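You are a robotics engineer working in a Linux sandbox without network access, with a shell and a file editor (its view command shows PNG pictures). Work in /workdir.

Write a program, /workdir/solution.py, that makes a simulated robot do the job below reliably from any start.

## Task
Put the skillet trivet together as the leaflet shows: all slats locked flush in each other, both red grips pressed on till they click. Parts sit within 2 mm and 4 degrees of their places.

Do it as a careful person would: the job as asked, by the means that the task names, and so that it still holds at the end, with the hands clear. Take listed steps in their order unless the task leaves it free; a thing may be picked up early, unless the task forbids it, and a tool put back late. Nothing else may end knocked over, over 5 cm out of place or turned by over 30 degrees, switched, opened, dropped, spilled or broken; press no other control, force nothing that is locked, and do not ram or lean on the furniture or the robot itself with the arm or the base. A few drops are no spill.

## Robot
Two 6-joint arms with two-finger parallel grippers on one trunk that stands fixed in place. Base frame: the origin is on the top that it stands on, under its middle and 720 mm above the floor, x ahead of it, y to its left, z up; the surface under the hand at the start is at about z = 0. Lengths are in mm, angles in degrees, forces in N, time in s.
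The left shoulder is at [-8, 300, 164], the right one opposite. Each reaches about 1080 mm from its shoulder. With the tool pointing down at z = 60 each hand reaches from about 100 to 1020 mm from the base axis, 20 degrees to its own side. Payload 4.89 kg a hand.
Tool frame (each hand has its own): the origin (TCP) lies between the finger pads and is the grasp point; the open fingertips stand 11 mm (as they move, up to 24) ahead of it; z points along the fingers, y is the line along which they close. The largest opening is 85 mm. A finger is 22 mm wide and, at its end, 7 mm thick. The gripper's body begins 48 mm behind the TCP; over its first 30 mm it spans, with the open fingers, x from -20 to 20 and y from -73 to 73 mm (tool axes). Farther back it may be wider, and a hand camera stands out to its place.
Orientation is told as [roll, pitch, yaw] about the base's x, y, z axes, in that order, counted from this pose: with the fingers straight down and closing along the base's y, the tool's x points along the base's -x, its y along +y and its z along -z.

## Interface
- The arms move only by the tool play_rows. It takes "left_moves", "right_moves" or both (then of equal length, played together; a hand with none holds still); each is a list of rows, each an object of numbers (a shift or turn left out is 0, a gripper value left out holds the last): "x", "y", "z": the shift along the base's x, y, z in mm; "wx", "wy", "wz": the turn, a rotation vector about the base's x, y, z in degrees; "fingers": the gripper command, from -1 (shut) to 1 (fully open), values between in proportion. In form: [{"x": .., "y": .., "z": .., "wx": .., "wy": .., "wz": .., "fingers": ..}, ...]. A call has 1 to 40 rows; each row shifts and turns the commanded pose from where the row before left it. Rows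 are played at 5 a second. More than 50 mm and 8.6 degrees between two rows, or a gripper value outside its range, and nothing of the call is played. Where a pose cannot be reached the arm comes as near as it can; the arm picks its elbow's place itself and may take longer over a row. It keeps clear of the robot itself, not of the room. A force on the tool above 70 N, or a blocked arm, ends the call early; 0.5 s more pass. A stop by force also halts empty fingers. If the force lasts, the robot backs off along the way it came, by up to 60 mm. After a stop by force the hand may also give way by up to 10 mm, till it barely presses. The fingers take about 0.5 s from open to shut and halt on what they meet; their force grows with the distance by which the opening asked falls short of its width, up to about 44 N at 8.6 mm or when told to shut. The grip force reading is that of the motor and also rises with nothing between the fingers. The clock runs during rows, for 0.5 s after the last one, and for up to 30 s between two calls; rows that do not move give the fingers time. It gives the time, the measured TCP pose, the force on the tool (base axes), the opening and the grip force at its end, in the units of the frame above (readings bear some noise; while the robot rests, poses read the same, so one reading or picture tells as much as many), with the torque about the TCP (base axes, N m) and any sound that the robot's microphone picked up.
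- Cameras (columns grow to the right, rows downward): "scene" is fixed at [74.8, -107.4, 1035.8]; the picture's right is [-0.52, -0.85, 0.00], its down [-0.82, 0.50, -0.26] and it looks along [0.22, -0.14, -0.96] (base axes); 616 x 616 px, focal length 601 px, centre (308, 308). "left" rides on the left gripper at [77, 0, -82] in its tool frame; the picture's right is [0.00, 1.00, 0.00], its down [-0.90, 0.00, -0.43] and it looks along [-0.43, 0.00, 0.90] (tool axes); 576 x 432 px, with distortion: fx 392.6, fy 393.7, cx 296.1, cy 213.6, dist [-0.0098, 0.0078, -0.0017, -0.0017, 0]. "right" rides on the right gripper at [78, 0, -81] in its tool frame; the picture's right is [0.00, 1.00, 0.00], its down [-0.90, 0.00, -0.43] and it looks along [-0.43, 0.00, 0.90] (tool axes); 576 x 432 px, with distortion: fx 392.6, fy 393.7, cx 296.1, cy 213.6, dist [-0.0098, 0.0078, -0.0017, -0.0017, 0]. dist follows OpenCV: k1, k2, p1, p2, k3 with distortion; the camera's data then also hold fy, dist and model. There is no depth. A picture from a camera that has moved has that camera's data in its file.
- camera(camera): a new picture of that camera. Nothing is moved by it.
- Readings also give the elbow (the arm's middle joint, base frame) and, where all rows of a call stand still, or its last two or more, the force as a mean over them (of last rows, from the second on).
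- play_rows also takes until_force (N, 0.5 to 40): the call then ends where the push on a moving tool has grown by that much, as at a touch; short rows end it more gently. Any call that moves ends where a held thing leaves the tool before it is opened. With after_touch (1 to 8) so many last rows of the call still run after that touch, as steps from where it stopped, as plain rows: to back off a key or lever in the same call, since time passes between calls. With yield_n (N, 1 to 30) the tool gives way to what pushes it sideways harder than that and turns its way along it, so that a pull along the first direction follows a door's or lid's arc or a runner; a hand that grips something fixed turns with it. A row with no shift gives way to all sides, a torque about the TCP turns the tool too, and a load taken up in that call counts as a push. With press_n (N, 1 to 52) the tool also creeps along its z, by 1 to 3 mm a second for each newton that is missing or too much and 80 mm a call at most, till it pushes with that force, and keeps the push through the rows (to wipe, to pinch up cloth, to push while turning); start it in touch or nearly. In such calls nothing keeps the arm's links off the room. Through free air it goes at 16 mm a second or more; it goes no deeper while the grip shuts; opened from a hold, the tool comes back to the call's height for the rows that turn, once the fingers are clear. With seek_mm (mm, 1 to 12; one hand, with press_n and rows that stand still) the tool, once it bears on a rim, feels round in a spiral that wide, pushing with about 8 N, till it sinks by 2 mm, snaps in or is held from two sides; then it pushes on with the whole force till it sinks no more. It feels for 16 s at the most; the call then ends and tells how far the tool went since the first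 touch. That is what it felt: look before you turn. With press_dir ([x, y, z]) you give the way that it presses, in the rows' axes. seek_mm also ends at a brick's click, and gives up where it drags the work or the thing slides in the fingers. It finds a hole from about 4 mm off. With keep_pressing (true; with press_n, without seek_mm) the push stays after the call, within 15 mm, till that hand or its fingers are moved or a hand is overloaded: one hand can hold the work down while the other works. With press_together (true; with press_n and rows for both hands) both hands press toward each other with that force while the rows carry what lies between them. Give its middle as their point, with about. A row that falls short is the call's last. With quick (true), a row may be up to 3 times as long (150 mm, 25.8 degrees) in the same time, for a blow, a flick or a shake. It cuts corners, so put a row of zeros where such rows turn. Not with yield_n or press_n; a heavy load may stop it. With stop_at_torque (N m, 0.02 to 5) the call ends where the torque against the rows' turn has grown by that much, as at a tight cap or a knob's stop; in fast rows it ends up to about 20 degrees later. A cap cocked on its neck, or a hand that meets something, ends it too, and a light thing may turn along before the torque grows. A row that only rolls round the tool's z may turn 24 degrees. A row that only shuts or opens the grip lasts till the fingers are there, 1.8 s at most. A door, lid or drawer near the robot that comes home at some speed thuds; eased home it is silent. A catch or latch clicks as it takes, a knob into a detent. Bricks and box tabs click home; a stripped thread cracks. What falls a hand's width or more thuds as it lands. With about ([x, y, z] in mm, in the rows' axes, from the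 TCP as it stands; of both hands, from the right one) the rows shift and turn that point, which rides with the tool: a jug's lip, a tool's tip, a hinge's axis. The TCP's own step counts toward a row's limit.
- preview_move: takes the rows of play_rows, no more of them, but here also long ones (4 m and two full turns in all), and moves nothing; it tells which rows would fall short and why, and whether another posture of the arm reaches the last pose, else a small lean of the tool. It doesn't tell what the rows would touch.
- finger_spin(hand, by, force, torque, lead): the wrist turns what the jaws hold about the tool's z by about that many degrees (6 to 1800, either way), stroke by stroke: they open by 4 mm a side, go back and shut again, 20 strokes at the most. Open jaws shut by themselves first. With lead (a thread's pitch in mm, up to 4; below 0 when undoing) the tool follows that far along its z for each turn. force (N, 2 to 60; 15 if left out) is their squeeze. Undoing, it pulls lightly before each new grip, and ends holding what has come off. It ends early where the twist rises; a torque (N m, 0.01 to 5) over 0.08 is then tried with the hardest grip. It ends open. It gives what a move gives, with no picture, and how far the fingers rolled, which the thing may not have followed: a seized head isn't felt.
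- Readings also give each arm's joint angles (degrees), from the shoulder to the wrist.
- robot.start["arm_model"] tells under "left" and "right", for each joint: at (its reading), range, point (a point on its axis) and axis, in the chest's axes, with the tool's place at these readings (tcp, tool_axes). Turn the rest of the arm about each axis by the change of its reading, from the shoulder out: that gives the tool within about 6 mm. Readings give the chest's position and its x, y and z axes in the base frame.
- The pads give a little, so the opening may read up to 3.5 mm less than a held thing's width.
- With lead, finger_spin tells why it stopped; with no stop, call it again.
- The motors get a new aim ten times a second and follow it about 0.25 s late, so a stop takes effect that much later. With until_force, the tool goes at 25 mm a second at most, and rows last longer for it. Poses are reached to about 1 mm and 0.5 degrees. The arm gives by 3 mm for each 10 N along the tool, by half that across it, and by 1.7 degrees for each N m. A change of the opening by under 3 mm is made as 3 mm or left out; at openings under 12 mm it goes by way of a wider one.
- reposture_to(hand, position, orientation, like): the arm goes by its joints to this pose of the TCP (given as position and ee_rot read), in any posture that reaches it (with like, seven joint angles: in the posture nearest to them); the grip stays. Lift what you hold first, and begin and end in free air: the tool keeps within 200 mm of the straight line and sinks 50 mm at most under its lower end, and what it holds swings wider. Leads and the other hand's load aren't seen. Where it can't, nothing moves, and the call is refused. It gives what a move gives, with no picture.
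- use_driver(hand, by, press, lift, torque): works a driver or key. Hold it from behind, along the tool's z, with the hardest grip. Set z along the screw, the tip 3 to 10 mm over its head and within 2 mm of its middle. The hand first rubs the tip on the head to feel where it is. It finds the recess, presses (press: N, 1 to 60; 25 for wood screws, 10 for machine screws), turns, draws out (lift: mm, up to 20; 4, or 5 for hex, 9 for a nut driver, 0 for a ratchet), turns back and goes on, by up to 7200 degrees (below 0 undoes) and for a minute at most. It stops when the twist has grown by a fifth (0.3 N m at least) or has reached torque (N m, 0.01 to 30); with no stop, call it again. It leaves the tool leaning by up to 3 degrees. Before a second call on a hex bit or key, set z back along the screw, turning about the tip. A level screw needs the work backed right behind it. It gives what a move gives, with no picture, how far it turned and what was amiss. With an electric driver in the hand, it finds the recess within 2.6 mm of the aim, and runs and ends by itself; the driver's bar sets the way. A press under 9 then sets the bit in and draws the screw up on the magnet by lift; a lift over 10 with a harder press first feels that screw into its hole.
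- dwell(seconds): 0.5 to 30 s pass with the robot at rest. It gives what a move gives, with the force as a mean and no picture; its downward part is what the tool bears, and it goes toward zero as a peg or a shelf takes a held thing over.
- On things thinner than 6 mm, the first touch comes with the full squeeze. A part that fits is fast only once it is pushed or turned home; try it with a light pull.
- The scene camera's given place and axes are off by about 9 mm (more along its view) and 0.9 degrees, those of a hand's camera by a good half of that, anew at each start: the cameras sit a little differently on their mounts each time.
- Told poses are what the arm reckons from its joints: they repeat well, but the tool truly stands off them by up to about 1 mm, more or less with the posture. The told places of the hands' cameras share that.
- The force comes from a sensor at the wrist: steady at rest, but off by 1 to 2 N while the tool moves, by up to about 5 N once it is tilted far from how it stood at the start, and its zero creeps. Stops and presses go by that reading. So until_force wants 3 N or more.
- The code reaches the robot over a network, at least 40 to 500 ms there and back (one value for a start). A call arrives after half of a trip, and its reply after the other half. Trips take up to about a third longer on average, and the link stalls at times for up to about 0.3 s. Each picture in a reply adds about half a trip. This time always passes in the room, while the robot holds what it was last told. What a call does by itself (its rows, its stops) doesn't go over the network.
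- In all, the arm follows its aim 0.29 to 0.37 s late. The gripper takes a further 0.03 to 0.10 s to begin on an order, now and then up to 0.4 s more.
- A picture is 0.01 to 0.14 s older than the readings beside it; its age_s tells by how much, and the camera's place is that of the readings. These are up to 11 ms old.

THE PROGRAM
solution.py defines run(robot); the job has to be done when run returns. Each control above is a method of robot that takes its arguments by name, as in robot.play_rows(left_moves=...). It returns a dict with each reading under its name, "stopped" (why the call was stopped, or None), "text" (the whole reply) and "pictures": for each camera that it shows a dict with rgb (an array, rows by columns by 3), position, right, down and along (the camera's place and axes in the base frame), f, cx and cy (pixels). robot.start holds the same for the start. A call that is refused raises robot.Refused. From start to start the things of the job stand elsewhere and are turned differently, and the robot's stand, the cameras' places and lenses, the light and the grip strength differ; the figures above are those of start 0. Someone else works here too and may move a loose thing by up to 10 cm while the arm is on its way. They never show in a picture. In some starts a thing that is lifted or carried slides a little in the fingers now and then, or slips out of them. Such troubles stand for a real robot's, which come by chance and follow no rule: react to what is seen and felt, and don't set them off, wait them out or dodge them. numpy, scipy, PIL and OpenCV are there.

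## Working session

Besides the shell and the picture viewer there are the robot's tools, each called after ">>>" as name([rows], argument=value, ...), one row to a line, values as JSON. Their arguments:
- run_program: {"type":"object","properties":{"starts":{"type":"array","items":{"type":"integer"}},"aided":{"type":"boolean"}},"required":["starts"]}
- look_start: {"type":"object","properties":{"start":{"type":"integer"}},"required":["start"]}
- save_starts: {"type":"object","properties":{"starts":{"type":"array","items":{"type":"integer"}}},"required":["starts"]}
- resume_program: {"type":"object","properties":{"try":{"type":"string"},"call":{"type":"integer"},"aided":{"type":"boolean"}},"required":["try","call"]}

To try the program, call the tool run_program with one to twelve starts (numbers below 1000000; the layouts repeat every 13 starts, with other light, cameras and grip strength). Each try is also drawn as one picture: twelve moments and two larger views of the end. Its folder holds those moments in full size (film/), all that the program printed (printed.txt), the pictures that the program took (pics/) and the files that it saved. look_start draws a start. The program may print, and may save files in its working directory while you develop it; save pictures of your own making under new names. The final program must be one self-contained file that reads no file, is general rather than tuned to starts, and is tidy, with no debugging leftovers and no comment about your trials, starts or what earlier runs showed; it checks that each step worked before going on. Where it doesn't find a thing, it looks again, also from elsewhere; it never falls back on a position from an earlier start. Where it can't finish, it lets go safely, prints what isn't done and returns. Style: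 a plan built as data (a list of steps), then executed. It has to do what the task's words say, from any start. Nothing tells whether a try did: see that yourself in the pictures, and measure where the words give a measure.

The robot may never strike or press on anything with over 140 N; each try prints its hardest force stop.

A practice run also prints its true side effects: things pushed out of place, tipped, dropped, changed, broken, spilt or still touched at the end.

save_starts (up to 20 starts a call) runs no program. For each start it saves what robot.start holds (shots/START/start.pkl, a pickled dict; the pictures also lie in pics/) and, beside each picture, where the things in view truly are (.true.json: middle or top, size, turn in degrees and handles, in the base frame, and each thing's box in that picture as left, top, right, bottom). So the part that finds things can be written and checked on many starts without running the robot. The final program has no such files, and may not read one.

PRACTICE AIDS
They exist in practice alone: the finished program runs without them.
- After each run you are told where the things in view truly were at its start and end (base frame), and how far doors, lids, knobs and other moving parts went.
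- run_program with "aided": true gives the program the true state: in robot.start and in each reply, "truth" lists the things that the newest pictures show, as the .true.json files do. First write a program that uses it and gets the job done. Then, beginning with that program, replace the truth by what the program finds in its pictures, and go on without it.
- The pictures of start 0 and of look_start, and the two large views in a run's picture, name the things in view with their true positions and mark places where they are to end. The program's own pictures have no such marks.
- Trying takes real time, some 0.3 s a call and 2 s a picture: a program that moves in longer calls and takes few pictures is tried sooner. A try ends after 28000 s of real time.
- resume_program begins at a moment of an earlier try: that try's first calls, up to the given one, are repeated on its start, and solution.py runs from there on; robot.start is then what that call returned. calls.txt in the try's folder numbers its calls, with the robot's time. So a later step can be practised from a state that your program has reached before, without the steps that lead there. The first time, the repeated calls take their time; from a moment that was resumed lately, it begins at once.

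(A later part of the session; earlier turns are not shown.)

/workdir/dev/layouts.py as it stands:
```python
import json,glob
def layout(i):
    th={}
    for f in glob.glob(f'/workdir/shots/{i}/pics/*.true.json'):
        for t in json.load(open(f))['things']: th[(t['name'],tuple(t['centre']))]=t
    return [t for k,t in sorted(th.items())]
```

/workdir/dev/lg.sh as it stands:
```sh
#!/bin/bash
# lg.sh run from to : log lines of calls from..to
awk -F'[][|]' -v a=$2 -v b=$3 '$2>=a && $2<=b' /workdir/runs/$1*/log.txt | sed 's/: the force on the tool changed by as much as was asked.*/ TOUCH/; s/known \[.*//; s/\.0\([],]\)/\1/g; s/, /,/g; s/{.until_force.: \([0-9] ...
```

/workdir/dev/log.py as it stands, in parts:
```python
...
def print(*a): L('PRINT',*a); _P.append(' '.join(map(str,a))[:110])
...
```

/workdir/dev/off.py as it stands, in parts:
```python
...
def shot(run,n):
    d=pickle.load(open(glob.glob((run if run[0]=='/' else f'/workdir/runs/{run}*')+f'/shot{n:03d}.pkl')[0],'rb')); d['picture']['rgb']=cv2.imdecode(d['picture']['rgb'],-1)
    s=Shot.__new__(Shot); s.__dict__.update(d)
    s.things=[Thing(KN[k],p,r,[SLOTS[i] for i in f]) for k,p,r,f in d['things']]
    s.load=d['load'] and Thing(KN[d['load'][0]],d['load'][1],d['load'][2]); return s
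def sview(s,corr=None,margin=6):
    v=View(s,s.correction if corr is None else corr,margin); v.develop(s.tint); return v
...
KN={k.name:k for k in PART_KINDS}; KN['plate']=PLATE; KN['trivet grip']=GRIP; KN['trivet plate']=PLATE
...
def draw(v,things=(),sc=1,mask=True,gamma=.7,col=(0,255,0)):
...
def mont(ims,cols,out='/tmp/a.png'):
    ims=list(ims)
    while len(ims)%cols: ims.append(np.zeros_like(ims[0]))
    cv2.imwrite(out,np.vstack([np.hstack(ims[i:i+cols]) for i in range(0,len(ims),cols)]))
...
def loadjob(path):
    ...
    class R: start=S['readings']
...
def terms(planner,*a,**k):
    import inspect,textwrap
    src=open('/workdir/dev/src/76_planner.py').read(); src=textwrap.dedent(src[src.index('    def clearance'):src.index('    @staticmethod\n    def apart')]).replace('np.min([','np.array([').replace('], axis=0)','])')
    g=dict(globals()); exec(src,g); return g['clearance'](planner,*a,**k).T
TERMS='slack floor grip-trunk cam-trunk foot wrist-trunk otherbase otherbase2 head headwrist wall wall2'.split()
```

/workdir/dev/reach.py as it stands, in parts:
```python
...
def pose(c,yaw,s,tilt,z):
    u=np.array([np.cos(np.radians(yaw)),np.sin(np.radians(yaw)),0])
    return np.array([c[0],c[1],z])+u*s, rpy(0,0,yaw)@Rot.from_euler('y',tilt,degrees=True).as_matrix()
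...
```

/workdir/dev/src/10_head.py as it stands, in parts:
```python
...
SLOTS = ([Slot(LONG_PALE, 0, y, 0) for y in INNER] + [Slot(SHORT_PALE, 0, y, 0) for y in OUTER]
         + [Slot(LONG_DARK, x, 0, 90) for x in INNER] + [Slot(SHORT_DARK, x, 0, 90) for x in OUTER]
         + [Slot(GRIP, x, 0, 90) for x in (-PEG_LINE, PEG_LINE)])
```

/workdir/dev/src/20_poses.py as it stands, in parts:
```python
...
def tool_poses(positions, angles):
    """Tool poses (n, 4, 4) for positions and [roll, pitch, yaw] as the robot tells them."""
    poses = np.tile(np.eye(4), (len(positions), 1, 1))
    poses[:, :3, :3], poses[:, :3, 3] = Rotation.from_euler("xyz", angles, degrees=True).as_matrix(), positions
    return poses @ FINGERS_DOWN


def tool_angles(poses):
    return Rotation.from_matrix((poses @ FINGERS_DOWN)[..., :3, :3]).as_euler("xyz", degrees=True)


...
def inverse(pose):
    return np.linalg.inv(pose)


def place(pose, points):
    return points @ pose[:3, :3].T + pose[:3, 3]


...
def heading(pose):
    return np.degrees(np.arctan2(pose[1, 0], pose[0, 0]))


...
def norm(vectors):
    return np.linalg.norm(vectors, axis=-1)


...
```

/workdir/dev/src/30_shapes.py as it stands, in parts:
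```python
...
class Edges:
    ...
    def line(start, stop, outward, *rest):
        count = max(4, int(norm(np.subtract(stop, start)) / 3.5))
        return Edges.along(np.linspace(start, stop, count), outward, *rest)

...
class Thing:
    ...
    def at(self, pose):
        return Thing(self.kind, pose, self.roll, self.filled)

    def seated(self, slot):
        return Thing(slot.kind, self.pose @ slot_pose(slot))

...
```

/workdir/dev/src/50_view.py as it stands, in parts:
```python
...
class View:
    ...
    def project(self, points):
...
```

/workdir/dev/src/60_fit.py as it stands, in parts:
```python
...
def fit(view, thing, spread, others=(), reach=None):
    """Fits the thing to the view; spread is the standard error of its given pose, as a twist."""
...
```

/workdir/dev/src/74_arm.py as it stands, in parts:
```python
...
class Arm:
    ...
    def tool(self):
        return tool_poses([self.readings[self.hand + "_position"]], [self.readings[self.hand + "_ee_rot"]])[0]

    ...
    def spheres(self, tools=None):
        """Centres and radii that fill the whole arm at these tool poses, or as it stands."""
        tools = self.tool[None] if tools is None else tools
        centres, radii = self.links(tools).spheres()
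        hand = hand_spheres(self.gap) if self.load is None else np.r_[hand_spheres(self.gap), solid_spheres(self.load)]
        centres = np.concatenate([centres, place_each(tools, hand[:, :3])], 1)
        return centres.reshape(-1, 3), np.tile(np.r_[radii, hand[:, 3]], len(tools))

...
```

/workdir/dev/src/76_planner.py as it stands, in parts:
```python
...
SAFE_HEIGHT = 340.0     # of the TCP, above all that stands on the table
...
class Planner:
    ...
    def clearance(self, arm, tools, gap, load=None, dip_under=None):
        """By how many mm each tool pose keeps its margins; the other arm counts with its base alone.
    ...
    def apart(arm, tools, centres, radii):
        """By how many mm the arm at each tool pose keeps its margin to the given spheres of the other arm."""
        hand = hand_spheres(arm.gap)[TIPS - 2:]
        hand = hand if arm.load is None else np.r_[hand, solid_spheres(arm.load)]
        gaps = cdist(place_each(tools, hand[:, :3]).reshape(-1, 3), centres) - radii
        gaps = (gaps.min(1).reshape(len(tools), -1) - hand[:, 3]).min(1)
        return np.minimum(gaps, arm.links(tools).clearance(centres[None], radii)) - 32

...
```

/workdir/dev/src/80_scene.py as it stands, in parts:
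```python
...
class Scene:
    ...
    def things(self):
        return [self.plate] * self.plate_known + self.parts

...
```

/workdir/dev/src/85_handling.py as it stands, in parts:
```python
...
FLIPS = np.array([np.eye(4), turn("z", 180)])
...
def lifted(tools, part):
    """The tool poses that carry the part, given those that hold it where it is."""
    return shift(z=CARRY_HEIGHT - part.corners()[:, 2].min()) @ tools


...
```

View /tmp/a.png

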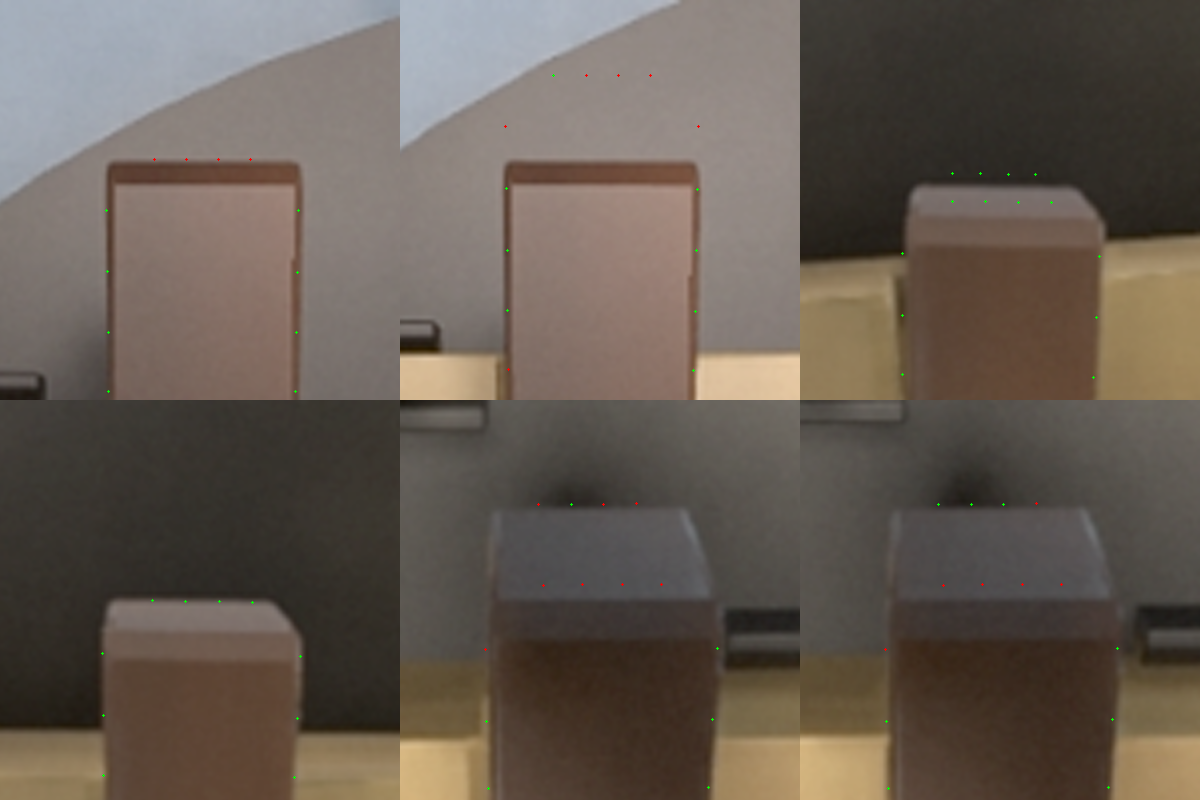

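```bash
cd /workdir && cat > /tmp/t.py <<'E'
exec(open('/workdir/dev/off.py').read())
import os
for st in (0,1,2,3,5,6,7,8,9,10,11,12):
    r=f'012_start{st}'; prev=None; out=[]
    for f in sorted(glob.glob(f'/workdir/runs/{r}/shot*.pkl')):
        d=pickle.load(open(f,'rb'))
        if d['load'] and not prev:
            k=KN[d['load'][0]]; P=d['tool']@d['load'][1]
            T=[t for t in d['truth'] if KN.get(t['name'])==k]
            t=min(T,key=lambda t:norm(np.array(t['centre'])-P[:3,3]))
            e=place(inverse(P),np.array(t['centre'],float)); e[0]*=np.sign(d['load'][1][0,0])
            odd=abs(e[0])>1.4 or abs(e[2])>1.6 or t.get('tilt',0)>1
            out.append((f"[{d['n']}:{''.join(w[0] for w in k.name.split())} {e[0]:.1f},{e[1]:.1f},{e[2]:.1f} t{t.get('tilt',0)}]" if odd else '.'))
        prev=d['load']
    print(st,' '.join(out))
E
OMP_NUM_THREADS=1 python3 /tmp/t.py
```

```text
0 . . . . . . [53:lds 0.1,0.3,0.6 t2] [56:lds 0.4,-0.9,-0.3 t2] [59:lds 0.8,-0.5,-0.2 t2] . . [73:sds 1.0,-0.4,0.8 t2] .
1 . . . . . . . . . . . . . .
2 . [35:lps 0.4,-0.1,-2.5 t2] . . . . . . . . . [72:sds -0.1,-0.3,-1.5 t2] . .
3 . . . . . . . . .
5 . . . . . . [38:lds 0.4,0.3,-3.3 t3] .
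6 . . [40:lps 0.6,0.2,-2.3 t2] . . [56:sps 0.8,0.8,-2.2 t0] [59:lds 1.3,0.7,-2.0 t2] . . [68:lds 0.4,0.4,-1.2 t2] . [77:sds 0.2,0.2,-0.3 t90] . .
7 . [23:lps 0.5,-0.1,-3.7 t2] . . . . . . [77:lds -0.7,-0.3,0.1 t90] . . [86:rg 0.3,0.6,-1.9 t4] .
8 . . . . . . . . . . . . .
9 . . .
10 . . . . . . . [54:lds 0.7,-0.4,-1.9 t2] . . . . . .
11 . . . . . . [50:lds 0.3,0.1,-2.1 t2] . [59:lds -0.2,-0.1,0.4 t90] . . . . .
12 . . . . . . . . . [67:lds 0.3,-0.1,-0.5 t90] . . . .
```

```bash
cd /workdir
f(){ echo "== $1"; W=135 dev/lg.sh 012_start$1 $2 $3 | grep -vE "parts [0-9]"; }; f 0 486 513; f 12 503 510
```

```text
== 0
[487|788]   l 11  [576.4,23.6,70.2] [0.1,0.1,24.3] F [0.2,1.2,1] gap 36.0  
[488|788] SHOT 75 left [576.4,23.6,70.2,0.1,0.1,24.3]
[488|788]    plate None 
[489|789]   l 2  [578.3,24.9,69.8] [0.1,0.1,24.4] F [0.3,0.5,1.1] gap 36.0  
[490|790]   l 2  [576.8,24.4,70] [0.1,0.1,24.3] F [0.3,0.6,1.1] gap 36.0  
[490|790]    - rg(558.8,15.6,10.0)@24.3
[491|793]   l 8 uf8 [577,24.5,31.5] [0.1,0,24.4] F [0.7,0.5,1.6] gap 36.0  
[492|794]   l 3  [576.9,24.6,31.6] [0.1,0,24.3] F [0.9,0.5,2] gap 22.1  
[493|796]   l 3  [576.4,24.4,69.5] [0.1,0,24.3] F [0.2,0.7,0.4] gap 22.1  
[493|796] PICKED left rg(558.8,15.6,10.0)@24.3 cost 12.8 grasp [20,0,21.9,0,0,0] open 36
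[493|796]   route left [174,-342.6,69.6,0,0,-79] 3 False 0.1s
[493|796]   make_way right False 0.6s
[493|796]   make_way right False 0.1s
[493|796]   route left [174,-342.6,69.6,0,0,-79] None True 0.4s
[495|801]   l 15  [587.6,5.3,70] [-0.1,0.2,-80.6] F [0.5,0.1,0.5] gap 22.1  
[496|805]   l 14 uf6 [587.9,5.4,31.3] [0,0.2,-80.6] F [1.1,1.1,2.2] gap 22.1 stopped in row 14 (left hand) TOUCH
[497|807]   l 3  [587.9,5.4,31.3] [0,0.2,-80.5] F [1,1.3,1.9] gap 36.0  
[498|808]   l 3  [587.9,5.3,63.5] [0,0.2,-80.5] F [1.4,0.2,0.5] gap 36.0  
[498|808]    + rg(584.7,25,10.0)@-80.6 err[0.7,1,0.4]
[498|808] PRINT seat part 13,a red grip: the slot is out of this arm's reach
[500|810]   l 2  [587.8,5.5,69.2] [-0.4,-0.2,-80.5] F [1.3,0.5,1.4] gap 36.0  
[501|810] SHOT 76 left [587.8,5.5,69.2,-0.4,-0.2,-80.5]
[501|810]    plate None 
[502|811]   l 2  [588.1,4.2,70.2] [0.3,-0.2,-80.5] F [0.6,0.6,1] gap 36.0  
[503|812]   l 2  [588.2,4.4,70.1] [-0.4,-0.2,-80.5] F [0.7,1.4,1] gap 36.0  
[504|814]   l 2  [588.1,4.2,70.2] [0.3,-0.2,-80.5] F [0.9,1.5,0.9] gap 36.0  
[505|815]   l 2  [588.1,4.4,70] [-0.4,-0.2,-80.5] F [1.3,1.3,1] gap 36.0  
[505|815]    - rg(584.7,24,10.0)@-80.4
[506|817]   l 8 uf8 [587.5,4.4,32.3] [-0.4,-0.2,-80.5] F [0.8,0.5,1.8] gap 36.0  
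[507|819]   l 3  [587.5,4.5,32.4] [-0.4,-0.2,-80.5] F [0.8,0.6,2.6] gap 22.1  
[508|820]   l 3  [587.9,4.4,69.4] [-0.4,-0.2,-80.5] F [1,0.4,0.7] gap 22.1  
[508|820] PICKED left rg(584.7,24,10.0)@-80.4 cost 11.8 grasp [20,0,21.9,0,0,0] open 36
[508|820]   route left [174,-342.5,70.4,0,0,-79] 4 False 0.2s
[508|820]   make_way right False 0.6s
[508|820]   make_way right False 0.1s
[508|820]   route left [174,-342.5,70.4,0,0,-79] None True 0.3s
[510|824]   l 4  [578.1,-11.6,70.4] [0.1,0.2,-62] F [1.4,0.8,1.5] gap 22.1  
[511|827]   l 14 uf6 [577.8,-11,32.3] [0,0,-62.1] F [1.2,1.8,3.5] gap 22.1  
[512|829]   l 3  [577.7,-10.9,31.4] [0,-0.1,-62.1] F [0.3,1.3,1.7] gap 36.0  
[513|830]   l 3  [578.2,-11.3,62.7] [0,0,-62.1] F [1.4,0.3,1.1] gap 36.0  
[513|830]    + rg(568.6,6.4,10.0)@-62.1 err[0.6,-0.6,-0.1]
[513|830] PRINT seat part 13,a red grip: the slot is out of this arm's reach
== 12
[503|925]   r 3  [529.5,-365.4,33.9] [0.2,10,155] F [0.4,0.4,1.1] gap 22.0  
[504|926]   r 3  [529.4,-365.4,71.6] [0.2,10,155] F [-0.4,0.3,-0.7] gap 22.0  
[504|926] PICKED right rg(550.8,-375.2,10.0)@-25.2 cost 14.5 grasp [-23.5,0,23.5,0,10,180] open 36
[506|932]   r 21  [358,-250.5,71.2] [0,10.4,2.9] F [0.7,-0.5,-0.7] gap 22.0  
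[507|932] SHOT 80 right [358,-250.5,71.2,0,10.4,2.9]
[507|932]    load [-23.4,0.2,23.9,-0,10,-180]
[507|932]    plate None 
[507|932]   route right [358,-250.5,141.2,0,10.4,2.9] None False 0.2s
[507|932] PRINT seat part 14,a red grip: the plate can't be seen from over its slot
[509|935]   r 2  [358.2,-250.8,72] [-0.1,9.9,2.9] F [0.3,-0.3,-0.5] gap 22.0  
[510|935] SHOT 81 right [358.2,-250.8,72,-0.1,9.9,2.9]
[510|935]    load [-23.4,0.2,24,-0,10,-179.9]
[510|935]    plate None 
[510|935]   route right [358.2,-250.8,142,-0.1,9.9,2.9] None False 0.2s
[510|935] PRINT seat part 14,a red grip: the plate can't be seen from over its slot
```

```bash
cd /workdir && cat > /tmp/t.py <<'E'
exec(open('/workdir/dev/off.py').read())
ims=[]
s=shot('012_start12',80); v=sview(s); print([t for t in s.truth if 'plate' in t['name']], s.things[0].pose[:3,3],heading(s.things[0].pose))
ims.append(draw(v,s.things[:1]))
s=shot('012_start12',79); v=sview(s); ims.append(draw(v,s.things))
for r in ('012_start12','012_start0','012_start9','012_start7'):
    ims.append(cv2.resize(cv2.imread(sorted(glob.glob(f'/workdir/runs/{r}/film/*'))[-1]),(576,432)))
mont(ims,3)
E
OMP_NUM_THREADS=1 python3 /tmp/t.py
```

```text
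[{'name': 'trivet plate', 'centre': [327.0, -109.0, 10.0], 'size': [316.0, 260.0, 19.0], 'yaw': -87.0, 'tilt': 0, 'foot_top_z': [0.0, 19.0]}] [ 327.65 -108.77    4.  ] -87.06502299013796
```

View /tmp/a.png

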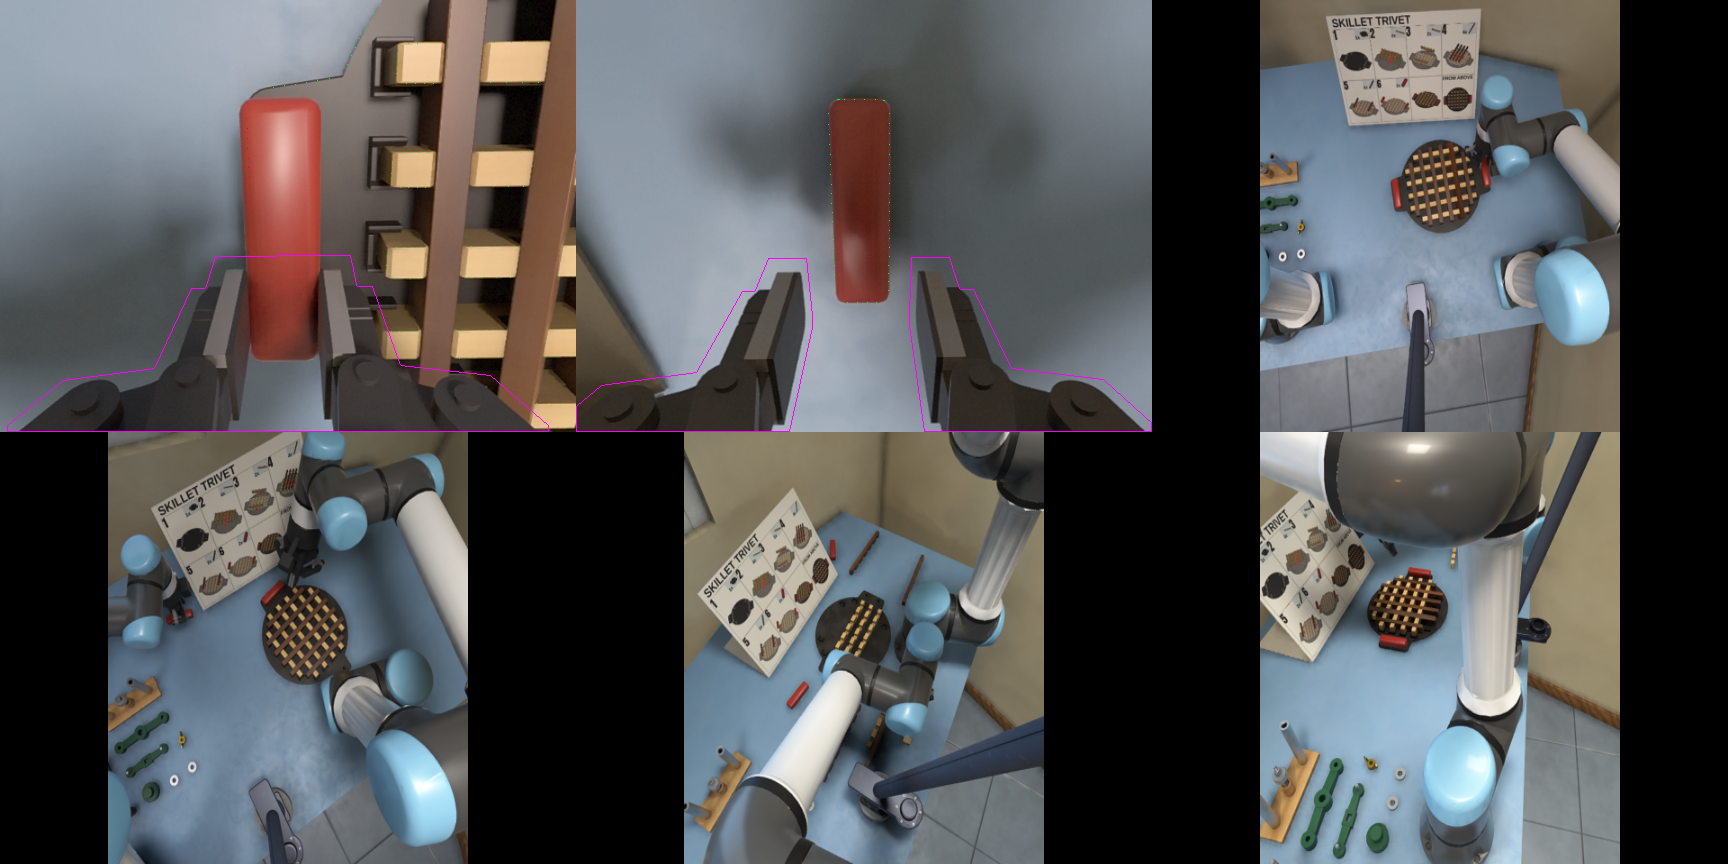

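```bash
cd /workdir && cat > /tmp/t.py <<'E'
exec(open('/workdir/dev/off.py').read())
def st(T): return np.r_[T[:3,3],tool_angles(T)].round(0).tolist()
for r in (0,8):
    j=loadjob(f'/workdir/runs/012_start{r}/end.pkl'); L,R=j.arms; P=j.planner
    print(r,'plate',j.plate.middle,heading(j.plate.pose),[ (p.kind.name,p.middle) for p in j.scene.parts], 'R at',st(R.tool))
    target=j.plate.seated(SLOTS[12]); print('target',target.middle)
    for arm in j.arms:
        holds,tips,costs=j.chooser.holds(arm,target,True)
        tools=target.pose@(FLIPS[:,None]@holds).reshape(-1,4,4)
        t=np.minimum(terms(P,arm,tools,36,dip_under=28),terms(P,arm,lifted(tools,target),36,dip_under=28))
        best=t.min(1).argsort()[::-1][:4]
        for k in best:
            print(arm.hand,st(tools[k]),round(t[k].min()),TERMS[t[k].argmin()],end=' ')
            other=P.other(arm)
            bearing, radius, twist, height = np.array(list(product(range(-170, 171, 10), range(300, 701, 80), (0,), SAFE_HEIGHT + np.array([40, 160, 280])))).T
            yaw=bearing+(tool_angles(other.tool)[2]-np.degrees(np.arctan2(*(other.tool[:2,3]-other.shoulder[:2])[::-1])))
            rests = tool_poses(np.c_[other.shoulder[0] + radius * np.cos(np.radians(bearing)),other.shoulder[1] + radius * np.sin(np.radians(bearing)), height],np.c_[0 * yaw, 0 * yaw, yaw])
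            ok=P.clearance(other,rests,0)>0
            g=P.apart(other,rests,*arm.spheres(np.array([tools[k],lifted(tools[k],target)])))
            print('| best rest gap',g[ok].max().round(),bearing[ok][g[ok].argmax()],'ok bearings',bearing[ok].min(),bearing[ok].max(),'any',g.max().round(),bearing[g.argmax()])
E
OMP_NUM_THREADS=1 python3 /tmp/t.py;  W=135 dev/lg.sh 012_start7 200 229 | grep -E "PICK|STAG|route|make_way|\+|PRINT" | head -20
```

```text
0 plate [ 310.49 -295.65    4.  ] 11.064775607581616 [('red grip', array([549.31,   7.89,  10.  ]))] R at [377.0, -296.0, 229.0, 0.0, 24.0, -60.0]
target [ 170.15 -323.1    18.  ]
left [169.0, -320.0, 41.0, -0.0, -10.0, -79.0] 17 floor | best rest gap -1.0 60.0 ok bearings -50.0 130.0 any -1.0 -170.0
left [169.0, -316.0, 42.0, -0.0, -20.0, -79.0] 17 floor | best rest gap 4.0 50.0 ok bearings -50.0 130.0 any 4.0 -170.0
left [170.0, -323.0, 40.0, 0.0, 0.0, -79.0] 14 otherbase | best rest gap -6.0 60.0 ok bearings -50.0 130.0 any -6.0 -170.0
left [173.0, -336.0, 42.0, -0.0, -20.0, -79.0] 11 otherbase | best rest gap -9.0 50.0 ok bearings -50.0 130.0 any -9.0 -170.0
right [174.0, -343.0, 40.0, 0.0, 0.0, -79.0] -95 grip-trunk | best rest gap 331.0 30.0 ok bearings -110.0 60.0 any 331.0 -170.0
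right [175.0, -349.0, 42.0, 0.0, 20.0, -79.0] -99 grip-trunk | best rest gap 258.0 -100.0 ok bearings -110.0 60.0 any 258.0 -170.0
right [171.0, -330.0, 42.0, 0.0, 20.0, -79.0] -101 grip-trunk | best rest gap 254.0 -100.0 ok bearings -110.0 60.0 any 254.0 -170.0
right [171.0, -330.0, 42.0, -0.0, -20.0, 101.0] -101 grip-trunk | best rest gap 254.0 -100.0 ok bearings -110.0 60.0 any 254.0 -170.0
8 plate [ 286.38 -319.43    4.  ] -0.604977723044161 [('red grip', array([ 450.03, -100.12,   10.  ]))] R at [322.0, -261.0, 230.0, -0.0, 24.0, 67.0]
target [ 143.39 -317.92   18.  ]
left [143.0, -311.0, 42.0, 0.0, -20.0, -91.0] 17 floor | best rest gap 2.0 -80.0 ok bearings -80.0 170.0 any 2.0 -170.0
left [143.0, -314.0, 41.0, 0.0, -10.0, -91.0] 16 otherbase | best rest gap -4.0 -80.0 ok bearings -80.0 170.0 any -4.0 -170.0
left [144.0, -291.0, 42.0, -0.0, 20.0, 89.0] 9 slack | best rest gap -4.0 50.0 ok bearings -80.0 170.0 any -4.0 -170.0
left [143.0, -331.0, 42.0, 0.0, -20.0, -91.0] 5 otherbase | best rest gap -15.0 -80.0 ok bearings -80.0 170.0 any -15.0 -170.0
right [144.0, -291.0, 42.0, -0.0, 20.0, 89.0] -23 wall2 | best rest gap 465.0 60.0 ok bearings -110.0 70.0 any 502.0 -170.0
right [143.0, -311.0, 42.0, 0.0, -20.0, -91.0] -49 wall2 | best rest gap 479.0 60.0 ok bearings -110.0 70.0 any 492.0 -170.0
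right [143.0, -311.0, 42.0, -0.0, 20.0, 89.0] -49 wall2 | best rest gap 485.0 60.0 ok bearings -110.0 70.0 any 521.0 -170.0
right [143.0, -331.0, 42.0, 0.0, -20.0, -91.0] -80 wall2 | best rest gap 499.0 60.0 ok bearings -110.0 70.0 any 512.0 -170.0
[201|343]   make_way right False 0.3s
[201|343]   make_way right False 0.1s
[201|343]   route left [209.3,-396.4,71.2,0,0,-86] None True 0.2s
[201|343]   make_way right False 0.3s
[201|343]   make_way right False 0.1s
[201|343]   route left [209.1,-392.9,72.7,-0,-10,-86] None True 0.2s
[201|343]   make_way right False 0.4s
[201|343]   make_way right False 0.1s
[201|343]   route left [209.3,-396.4,71.2,0,0,94] None True 0.2s
[201|343]   make_way right False 0.3s
[201|343]   make_way right False 0.1s
[201|343]   route left [208.9,-389.5,73.5,-0,-20,-86] None True 0.2s
[201|343] NO PICK 15
[201|343] STAGING sps(209.3,-396.4,11.0)@-86.0 [('left',17,'sps(124,-228.6,11.0)@-95.9'),('left',19,'sps(124,-228.6,11.0)@-95.9')] 1.1s
[201|343]   make_way right False 0.3s
[201|343]   make_way right False 0.1s
[201|343]   route left [209.3,-396.4,66.7,0,0,-86] None True 0.2s
[201|343]   make_way right False 0.3s
[201|343]   make_way right False 0.1s
[201|343]   route left [207.9,-376.5,66.7,0,0,-86] None True 0.2s
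```

```bash
cd /workdir && W=125 dev/lg.sh 012_start3 291 317 | grep -vE "parts [0-9]|plate None" | awk '/route .* None|make_way .* False/{n++; if(n>8) next} {print}' | head -60; echo;  W=135 dev/lg.sh 012_start9 205 235 | grep -vE "route|make_way|parts [0-9]|plate None"
```

```text
[291|414]   l 14  [230.9,-271.3,77.4] [0,-0.2,-26.2] F [-0.7,-0.5,0.2] gap 0.0 stopped in row 10 (left hand): the held thing 
[291|414] PRINT seat part 8,a long dark slat: the long dark slat slipped out of the left hand
[292|415]   r 3  [406.7,-6.5,380.3] [0.1,-0.1,-164.8] F [0.6,-0.7,-0.6] gap 25.9  
[292|415]   route right [395.8,-564.2,78.2,0,10,-98] 3 False 0.0s
[292|415]   route left [717.8,180.8,380,0,0,-30] None True 1.4s
[292|415]   route left [591.8,326.4,380,0,0,100] None True 1.6s
[292|415]   route left [591.8,326.4,380,0,0,-20] None True 1.6s
[292|415]   route left [591.8,326.4,380,0,0,40] None True 1.6s
[292|415]   make_way left False 6.8s
[292|415]   route left [330,-47.5,380,0,0,-10] None True 0.2s
[292|415]   route left [370,-116.7,380,0,0,-10] None True 0.3s
[292|415]   route left [458.5,-54.7,380,0,0,0] None True 0.2s
[292|415]   route right [387.3,-624.6,78.2,0,10,82] 3 False 0.1s
[292|415]   route right [395.3,-567.6,79,0,20,-98] 3 False 0.0s
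[292|415]   route right [387.8,-621.3,79,-0,20,82] 3 False 0.0s
[293|447]   l 3  [230.9,-271,77.4] [-0.1,-0.1,-26.1] F [-0.5,-0.7,0.1] gap 25.9  
[294|447] PREVIEW left hand would fall short: row 11 (row 11: the arm would meet the robot's body; short by 14.0 mm and 3.0 d
[294|447] NO PICK 10
[294|447] STAGING lds(240.2,-603.9,11.0)@90.0 [('right',17,'lds(265,-103,11.0)@-171.0'),('right',22,'lds(265,-103,11.0)@-171.
[294|447]   route left [591.8,326.4,380,0,0,-20] 4 True 0.4s
[296|471]   l 7  [80.2,-86.2,87.7] [0.1,-0.2,-4.7] F [0.1,-0.8,0.3] gap 25.9  
[298|474]   l 9  [346.4,98.2,87.8] [-0.2,0,-17.2] F [-0.3,-1,0.1] gap 25.9  
[300|477]   l 12  [591.7,326.2,380.1] [-0.2,0,-19.8] F [-0.3,-0.8,0.2] gap 25.9  
[300|477]   make_way left True 1.9s
[302|486]   r 39  [240.5,-578,68.6] [0.1,15.1,-90] F [1.1,0,0.1] gap 25.9  
[303|486] SHOT 41 right [240.5,-578,68.6,0.1,15.1,-90]
[304|487]   r 2  [240.3,-579.5,68.5] [0.1,15.1,-90] F [0.6,0,-0.4] gap 25.9  
[304|487]    - lds(240.2,-603.9,11.0)@90.0
[305|490]   r 8 uf8 [240.5,-579.5,31] [0.1,15.1,-90] F [0.3,0.4,0.3] gap 25.9  
[306|491]   r 3  [240.5,-579.5,31.1] [0.1,15.1,-90] F [0.3,0.4,0.5] gap 11.9  
[307|492]   r 3  [240.5,-579.5,69.1] [0.1,15.1,-90] F [0.5,-0.1,-1.1] gap 11.9  
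[307|492] PICKED right lds(240.2,-603.9,11.0)@90.0 cost 21.9 grasp [25.4,-0,19.7,0,15,180] open 26
[309|498]   r 23  [240,-107.2,69] [-0.1,14.9,8.9] F [0.8,-1.5,0.2] gap 11.9  
[310|502]   r 14 uf6 [240.5,-107.3,31] [-0.2,15,8.9] F [0.6,-1.4,1.2] gap 11.9 stopped in row 14 (right hand) TOUCH
[311|503]   r 3  [240.5,-107.4,31] [-0.2,15,8.9] F [0.8,-1.7,0.8] gap 25.9  
[312|505]   r 3  [240.1,-107.2,66] [-0.2,15,8.9] F [0.7,-1.7,0.3] gap 25.9  
[312|505]    + lds(265.2,-103.5,11.0)@-171.0 err[0.2,0.5,-0]
[314|509]   r 13  [513,-340.2,380.5] [0.1,0.2,-41.1] F [-0.4,-0.3,-0.9] gap 25.9  
[314|509]   make_way right True 0.8s
[316|514]   l 20  [298.4,-97.8,76.3] [0,0,-170.9] F [-0.2,-1,0.6] gap 25.9  
[317|514] SHOT 42 left [298.4,-97.8,76.3,0,0,-170.9]
[317|514]    - lds(265,-102.7,11.0)@-171.1

[205|335]   r 13 uf6 [69.1,-188.6,48.2] [0,15.1,90.6] F [1.2,-0.2,1.4] gap 11.9 stopped in row 9 (right hand) TOUCH
[206|337]   r 3  [68.7,-188.9,47.9] [0,15.1,90.6] F [1.7,-0.6,1] gap 25.9  
[207|338]   r 2  [68.3,-189.4,66] [0,15.1,90.6] F [0.9,-0.3,0.6] gap 25.9  
[207|338]    + lps(69.2,-193.5,11.0)@-89.4 err[-2.8,-0.5,0.6]
[208|340]   l 3  [217.3,-12.1,380.5] [-0.1,0.2,-62.5] F [-0.2,-0.5,-0.5] gap 25.9  
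[210|343]   r 10  [-132.6,-190.7,380.1] [-0.1,0.1,132.8] F [0.7,0.1,0.4] gap 25.9  
[212|346]   l 10  [69,-159.2,70.9] [-0.2,0,-89.6] F [0,-0.1,0.5] gap 25.9  
[213|346] SHOT 33 left [69,-159.2,70.9,-0.2,0,-89.6]
[213|346]    - lds(110.2,-87.5,11.0)@89.5
[214|348]   l 2  [72,-159.2,70.8] [-0.2,0,-90.1] F [-0.1,-0.3,0.6] gap 25.9  
[214|348]    - lps(72.4,-193.2,11.0)@-90.0
[215|350]   l 8 uf8 [72.4,-159.5,45.1] [-0.3,0,-90.1] F [0.4,-0.2,1] gap 25.9 stopped in row 8 (left hand) TOUCH
[215|350] PRINT seat part 3,a long pale slat: the fingers met something beside the long pale slat
[216|352]   l 3  [72.4,-159.5,45.1] [-0.3,0,-90.1] F [0.2,-0.1,0] gap 31.8  
[217|353]   l 2  [72.1,-159,62.6] [-0.3,0,-90.1] F [-0.1,-0.4,-0.5] gap 31.8  
[219|356]   r 4  [-132.7,-190.4,499.3] [0,0.1,132.7] F [0.8,0.4,0.5] gap 25.9  
[221|359]   l 8  [110.6,-186,340.6] [0.4,12,-83.5] F [0.3,-0.1,-0.6] gap 31.8  
[222|359] SHOT 34 left [110.6,-186,340.6,0.4,12,-83.5]
[222|359]    plate 0.43 0.99 p(271.9,-358.2,4.0)@-90.3 err[0.9,0.8,-0.3] 
[222|359]    + lps(12,-209.1,11.0)@-87.3 err[1,-0.1,-0.3]
[223|362]   l 3  [110.6,-186.2,340.6] [0.4,12,-83.6] F [-0.1,0,-0.6] gap 25.9  
[225|364]   l 8  [10.2,-178.6,72] [-0.1,9.9,-87] F [0.2,-0.3,-0.1] gap 25.9  
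[226|364] SHOT 35 left [10.2,-178.6,72,-0.1,9.9,-87]
[227|366]   l 2  [10.1,-178.6,73] [-0.1,9.9,-87.5] F [0.8,-0.4,-0.2] gap 25.9  
[227|366]    - lps(11.9,-209.2,11.0)@-87.3
[228|368]   l 8 uf8 [10.5,-178.7,34.8] [-0.1,9.9,-87.5] F [0.3,-0.2,0] gap 25.9  
[229|370]   l 3  [10.5,-178.7,34.9] [0,9.9,-87.5] F [0.1,0.1,0.6] gap 11.9  
[230|371]   l 3  [10.2,-178.9,72.6] [-0.1,9.9,-87.5] F [0.5,-0.2,-0.6] gap 11.9  
[230|371] PICKED left lps(11.9,-209.2,11.0)@-87.3 cost 9.2 grasp [-30.5,0,23.7,0,10,0] open 26
[232|375]   l 10  [201.3,-63.7,82.3] [0.2,10,-77.5] F [0.3,-0.3,-0.2] gap 11.9  
[234|378]   l 11  [289.7,-327.9,73.6] [-0.2,9.9,-90.1] F [0.3,0.2,-0.2] gap 11.9  
[235|378] SHOT 36 left [289.7,-327.9,73.6,-0.2,9.9,-90.1]
[235|378]    load [-30.8,-0.1,23.9,0,10,-0]
[235|378]    plate 0.41 0.94 p(271.9,-358.6,4.0)@-90.4 err[0.9,0.4,-0.4] 
```

```bash
cd /workdir && cat > /tmp/t.py <<'E'
exec(open('/workdir/dev/off.py').read())
ims=[]
for n in (32,33,34,40,41,42):
    s=shot('012_start9',n); v=sview(s); ims.append(draw(v,s.things,mask=False))
    if n in(33,34): print([(t['name'][:10],t['centre'],t['yaw'],t['tilt']) for t in s.truth if 'slat' in t['name']])
mont(ims,3)
E
OMP_NUM_THREADS=1 python3 /tmp/t.py; W=135 dev/lg.sh 012_start9 186 205 | grep -vE "route|make_way|parts [0-9]|plate None"; grep "   + " runs/012_start9/log.txt | head -14 | cut -c1-70
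```

```text
[('short pale', [201.0, -66.0, 11.0], -91.0, 0), ('short dark', [-25.0, -608.0, 11.0], 60.0, 0), ('long pale ', [72.0, -193.0, 11.0], 90.0, 0), ('long dark ', [147.0, -69.0, 11.0], -90.0, 0), ('long pale ', [11.0, -209.0, 11.0], 93.0, 0), ('long dark ', [167.0, -641.0, 11.0], -87.0, 0), ('long dark ', [57.0, -130.0, 11.0], 90.0, 0), ('long pale ', [220.0, -359.0, 19.0], -90.0, 0), ('long dark ', [383.0, -658.0, 11.0], -93.0, 0), ('short pale', [274.0, -618.0, 11.0], -101.0, 0), ('short dark', [263.0, -15.0, 11.0], -80.0, 0)]
[('short pale', [201.0, -66.0, 11.0], -91.0, 0), ('short dark', [-25.0, -608.0, 11.0], 60.0, 0), ('long pale ', [72.0, -193.0, 11.0], 90.0, 0), ('long dark ', [147.0, -69.0, 11.0], -90.0, 0), ('long pale ', [11.0, -209.0, 11.0], 93.0, 0), ('long dark ', [167.0, -641.0, 11.0], -87.0, 0), ('long pale ', [254.0, -359.0, 19.0], -90.0, 0), ('long dark ', [57.0, -130.0, 11.0], 90.0, 0), ('long pale ', [220.0, -359.0, 19.0], -90.0, 0), ('long dark ', [383.0, -658.0, 11.0], -93.0, 0), ('short pale', [274.0, -618.0, 11.0], -101.0, 0), ('short dark', [263.0, -15.0, 11.0], -80.0, 0)]
[186|304]   r 2  [254,-350.6,68.9] [0.1,-20,-90.3] F [2,-0.3,0.1] gap 0.0  
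[186|304] PRESS proud -0.94 False
[188|306]   r 3  [250.4,-329.5,79] [0.1,-11.8,-84.2] F [1.3,-0.6,0.7] gap 0.0  
[190|309]   r 8  [260.6,-331.6,230.5] [0,11.8,-53.4] F [0,0.2,-0.4] gap 0.0  
[191|309] SHOT 31 right [260.6,-331.6,230.5,0,11.8,-53.4]
[191|309]    plate 0.89 0.95 p(271.9,-357.8,4.0)@-90.4 err[0.9,1.2,-0.4] 
[191|309] CHECK 1 1.00 0.92 ends 2,0 [-0.26  0.13 -0.02  0.01  0.01  0.  ]
[191|309] STEP seat part 3,a long pale slat
[191|309] NO PICK 0
[191|309] STAGING lps(226.6,-656.9,11.0)@88.3 [('right',29,'lps(68.2,-194,11.0)@90.7'),('right',30,'lps(68.2,-194,11.0)@90.7')] 1.4s
[192|313]   r 3  [260.6,-331.7,230.4] [0,11.8,-53.4] F [0,0,-0.1] gap 25.9  
[194|316]   r 11  [226.5,-662.3,68.3] [-0.4,15.2,-91.7] F [0.3,-0.2,0.5] gap 25.9  
[195|316] SHOT 32 right [226.5,-662.3,68.3,-0.4,15.2,-91.7]
[196|317]   r 2  [226.5,-662.2,68.3] [0.3,14.9,-91.5] F [0,0.1,0.1] gap 25.9  
[197|319]   r 2  [226.4,-662.2,68.3] [-0.3,15,-91.7] F [-0.3,-0.2,0.6] gap 25.9  
[198|320]   r 2  [226.4,-662.3,68.3] [0.2,15.3,-91.5] F [-0.1,0,0.4] gap 25.9  
[199|321]   r 2  [226.3,-662.3,68.3] [0.4,14.8,-91.5] F [0,0,0.7] gap 25.9  
[199|321]    - lps(226.6,-656.9,11.0)@88.3
[200|323]   r 8 uf8 [226.5,-662.4,31] [0.4,14.8,-91.5] F [0,-0.6,0.6] gap 25.9  
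[201|325]   r 3  [226.5,-662.3,30.9] [0.4,14.8,-91.5] F [-0.1,-0.5,0.4] gap 11.9  
[202|326]   r 3  [226.5,-662.5,68.7] [0.5,14.6,-91.4] F [-0.5,-0.2,-0.2] gap 11.9  
[202|326] PICKED right lps(226.6,-656.9,11.0)@88.3 cost 29.0 grasp [-5.2,0,19.7,0,15,180] open 26
[204|333]   r 26  [68.9,-189,68.2] [0,15.1,90.7] F [0.9,-0.4,0.7] gap 11.9  
[205|335]   r 13 uf6 [69.1,-188.6,48.2] [0,15.1,90.6] F [1.2,-0.2,1.4] gap 11.9 stopped in row 9 (right hand) TOUCH
[69|99]    + lps(226.1,-659.2,11.0)@88.5 err[1.1, -1.2, 0.5]
[69|99]    + sps(274.8,-619.0,11.0)@-100.7 err[0.8, -1.0, 0.3]
[69|99]    + lps(324.4,-640.8,11.0)@87.1 err[0.4, 0.2, 0.1]
[69|99]    + lds(383.5,-657.7,11.0)@86.9 err[0.5, 0.3, -0.1]
[69|99]    + rg(501.3,-606.2,10.0)@-57.9 err[0.3, 0.8, 0.1]
[69|99]    + lds(169.3,-639.4,11.0)@93.6 err[2.3, 1.6, 0.6]
[69|99]    + sds(-22.5,-608.6,11.0)@59.8 err[2.5, -0.6, -0.2]
[69|99]    + rg(327.9,-107.9,10.0)@80.3 err[-0.1, 0.1, 0.3]
[72|106]    + lds(110.0,-87.9,11.0)@89.5 err[0.0, 0.1, 0.5]
[72|106]    + lds(147.2,-68.7,11.0)@89.6 err[0.2, 0.3, -0.4]
[72|106]    + sps(201.0,-65.4,11.0)@88.7 err[-0.0, 0.6, -0.3]
[72|106]    + sds(262.7,-14.6,11.0)@100.2 err[-0.3, 0.4, 0.2]
[72|106]    + lps(401.8,-2.8,11.0)@6.6 err[-1.2, 1.2, 0.6]
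[117|194]    + lps(12.0,-210.6,11.0)@-87.1 err[0.0, 1.4, -0.1]
```

View /tmp/a.png

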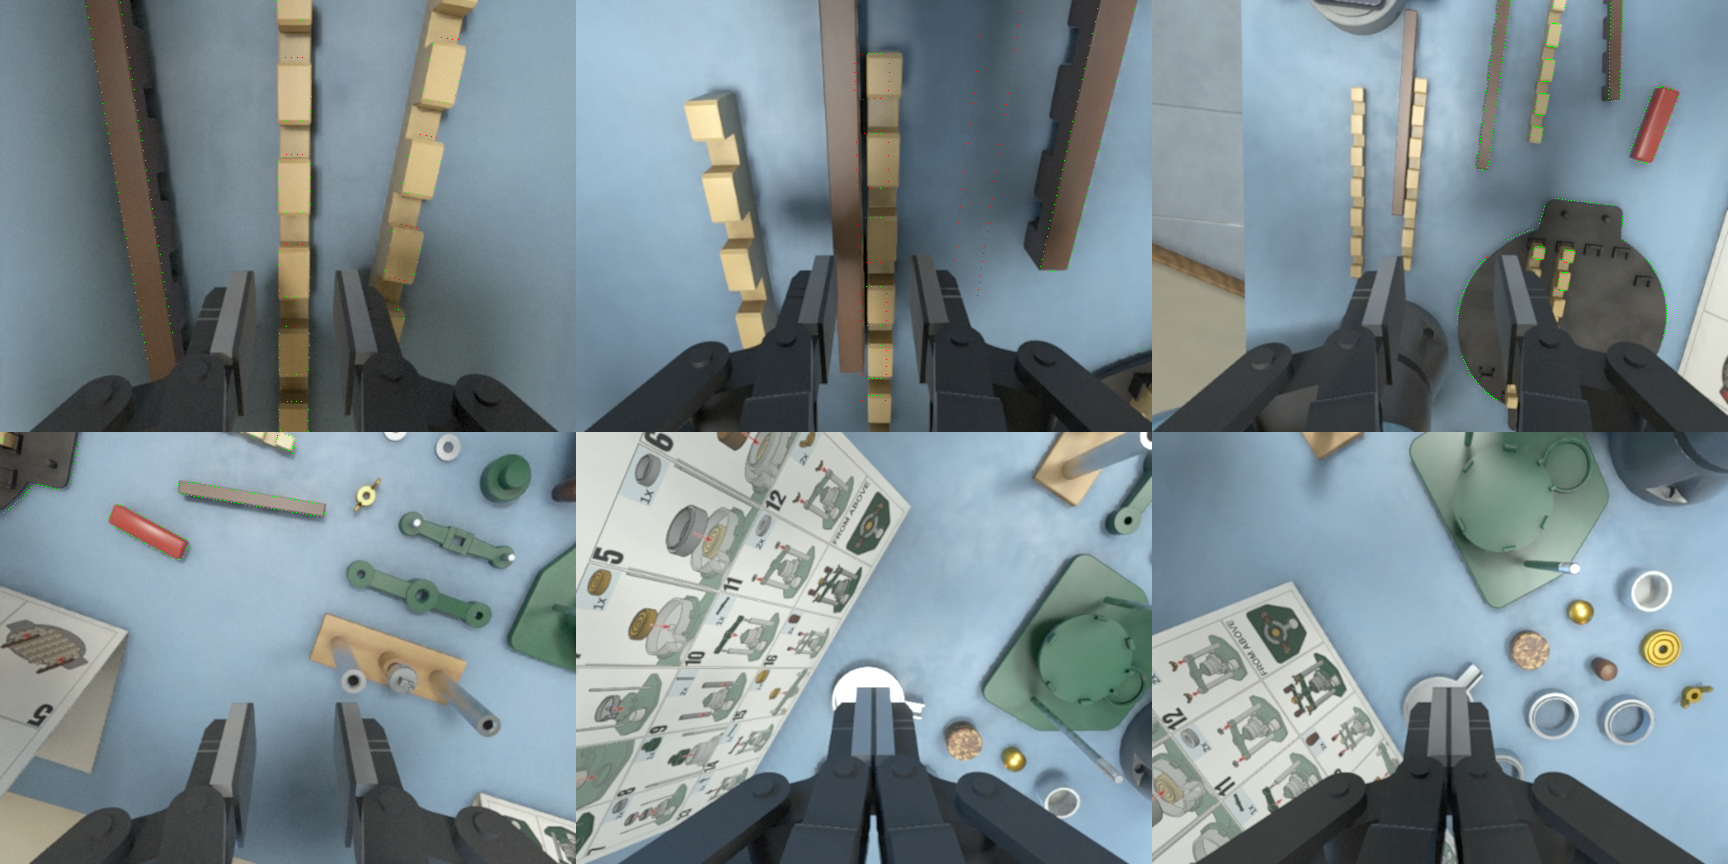

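```bash
cd /workdir
for s in 0 1 2 3 5 6 7 8 9 10 11 12; do echo -n "$s: "; awk '/STEP/{st=$0; sub(/.*STEP /,"",st)} /   - p\(/{printf "[%s] ", st}' runs/012_start$s/log.txt; grep -E "   plate [0-9]" runs/012_start$s/log.txt | awk '{split($5,a,/[(,)@]/); if(NR>8 && (sqrt((a[2]-x)^2+(a[3]-y)^2)>4)) printf "%s moved %.0f,%.0f,%.1f; ", $1, a[2]-x,a[3]-y,a[6]-w; x=a[2]; y=a[3]; w=a[6]} END{print ""}'; done
cat > /tmp/t.py <<'E'
exec(open('/workdir/dev/off.py').read())
s=shot('012_start12',80); v=sview(s); r=fit(v,s.things[0],(1,1,.5,.2,.2,.5),[s.load.at(v.tool@s.load.pose)]); print(r.in_view,r.support,r.evidence,r.spread)
ims=[]
for run,n in (('012_start6',74),('012_start6',26),('012_start6',30)):
    s=shot(run,n); v=sview(s); pl=s.things[0]
    for z in (8,16):
        g=np.stack(np.meshgrid(np.arange(-170,170,.6),np.arange(-110,110,.6),[z-4]),-1)[:,:,0]
        im=cv2.remap(((v.rgb[...,::-1]/255.)**.5*255).astype('u1'),v.project(place(pl.pose,g)).astype('f4'),None,cv2.INTER_CUBIC)
        for x in range(-160,161,20): cv2.line(im,(int((x+170)/.6),0),(int((x+170)/.6),6),(0,255,0))
        for y in range(-100,101,20): cv2.line(im,(0,int((y+110)/.6)),(6,int((y+110)/.6)),(0,255,0))
        ims.append(im)
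mont(ims[::2]+ims[1::2],3)
E
OMP_NUM_THREADS=1 python3 /tmp/t.py; grep -n "SHOT 2[0-9]\|SHOT 3[0-9]" runs/012_start6/log.txt | cut -c1-90
```

```text
0: 
1: 
2: 
3: [323|522] moved 7,-6,4.8; 
5: 
6: 
7: 
8: 
9: 
10: 
11: 
12: 
0.11938534278959811 1.0 12.215898251596919 [0.3  0.29 0.32 0.17 0.17 0.17]
136:[77|140] SHOT 20 left [359.3, 680.5, 339.8, 0.1, -0.1, 166.1]
140:[80|149] SHOT 21 left [315.1, 308.8, 339.8, -0.2, 11.7, -17.3]
145:[83|155] SHOT 22 left [368.1, 663.1, 339.6, 0.0, 24.4, 57.3]
151:[88|165] SHOT 23 right [19.1, -600.5, 339.8, -0.3, 0.0, -117.7]
155:[91|171] SHOT 24 left [274.4, 882.6, 340.6, -0.3, 12.0, 98.3]
159:[94|177] SHOT 25 left [317.2, 999.3, 340.2, 0.2, -0.2, 73.2]
163:[97|184] SHOT 26 left [414.2, 613.7, 340.3, -0.2, 24.2, 146.0]
167:[100|191] SHOT 27 left [382.8, 212.4, 340.1, 0.0, 12.0, 135.9]
171:[103|198] SHOT 28 left [540.0, 566.4, 340.3, 0.1, 23.9, 120.3]
175:[106|205] SHOT 29 left [229.1, 952.9, 340.0, -0.1, 12.1, 131.4]
179:[109|214] SHOT 30 left [89.1, 964.9, 260.6, -0.1, 11.8, -16.5]
183:[112|220] SHOT 31 left [194.3, 926.1, 339.6, 0.3, 12.3, 34.4]
189:[117|230] SHOT 32 right [367.7, -624.2, 339.4, 0.2, 12.0, -30.5]
198:[123|242] SHOT 33 left [321.6, 31.5, 70.7, -0.2, -0.1, -86.1]
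209:[131|255] SHOT 34 left [266.3, -276.6, 71.2, -0.2, 0.0, -89.8]
227:[146|280] SHOT 35 left [289.2, -266.8, 230.4, 0.0, 12.2, -138.8]
234:[150|285] SHOT 36 left [412.1, 29.1, 71.0, -0.1, 0.0, -91.7]
244:[157|297] SHOT 37 left [300.1, -275.2, 70.6, -0.1, -0.2, -90.2]
262:[172|323] SHOT 38 left [330.5, -297.6, 230.0, 0.0, 24.1, 3.3]
269:[176|330] SHOT 39 right [385.2, -555.9, 71.6, 0.0, 0.2, -87.0]
```

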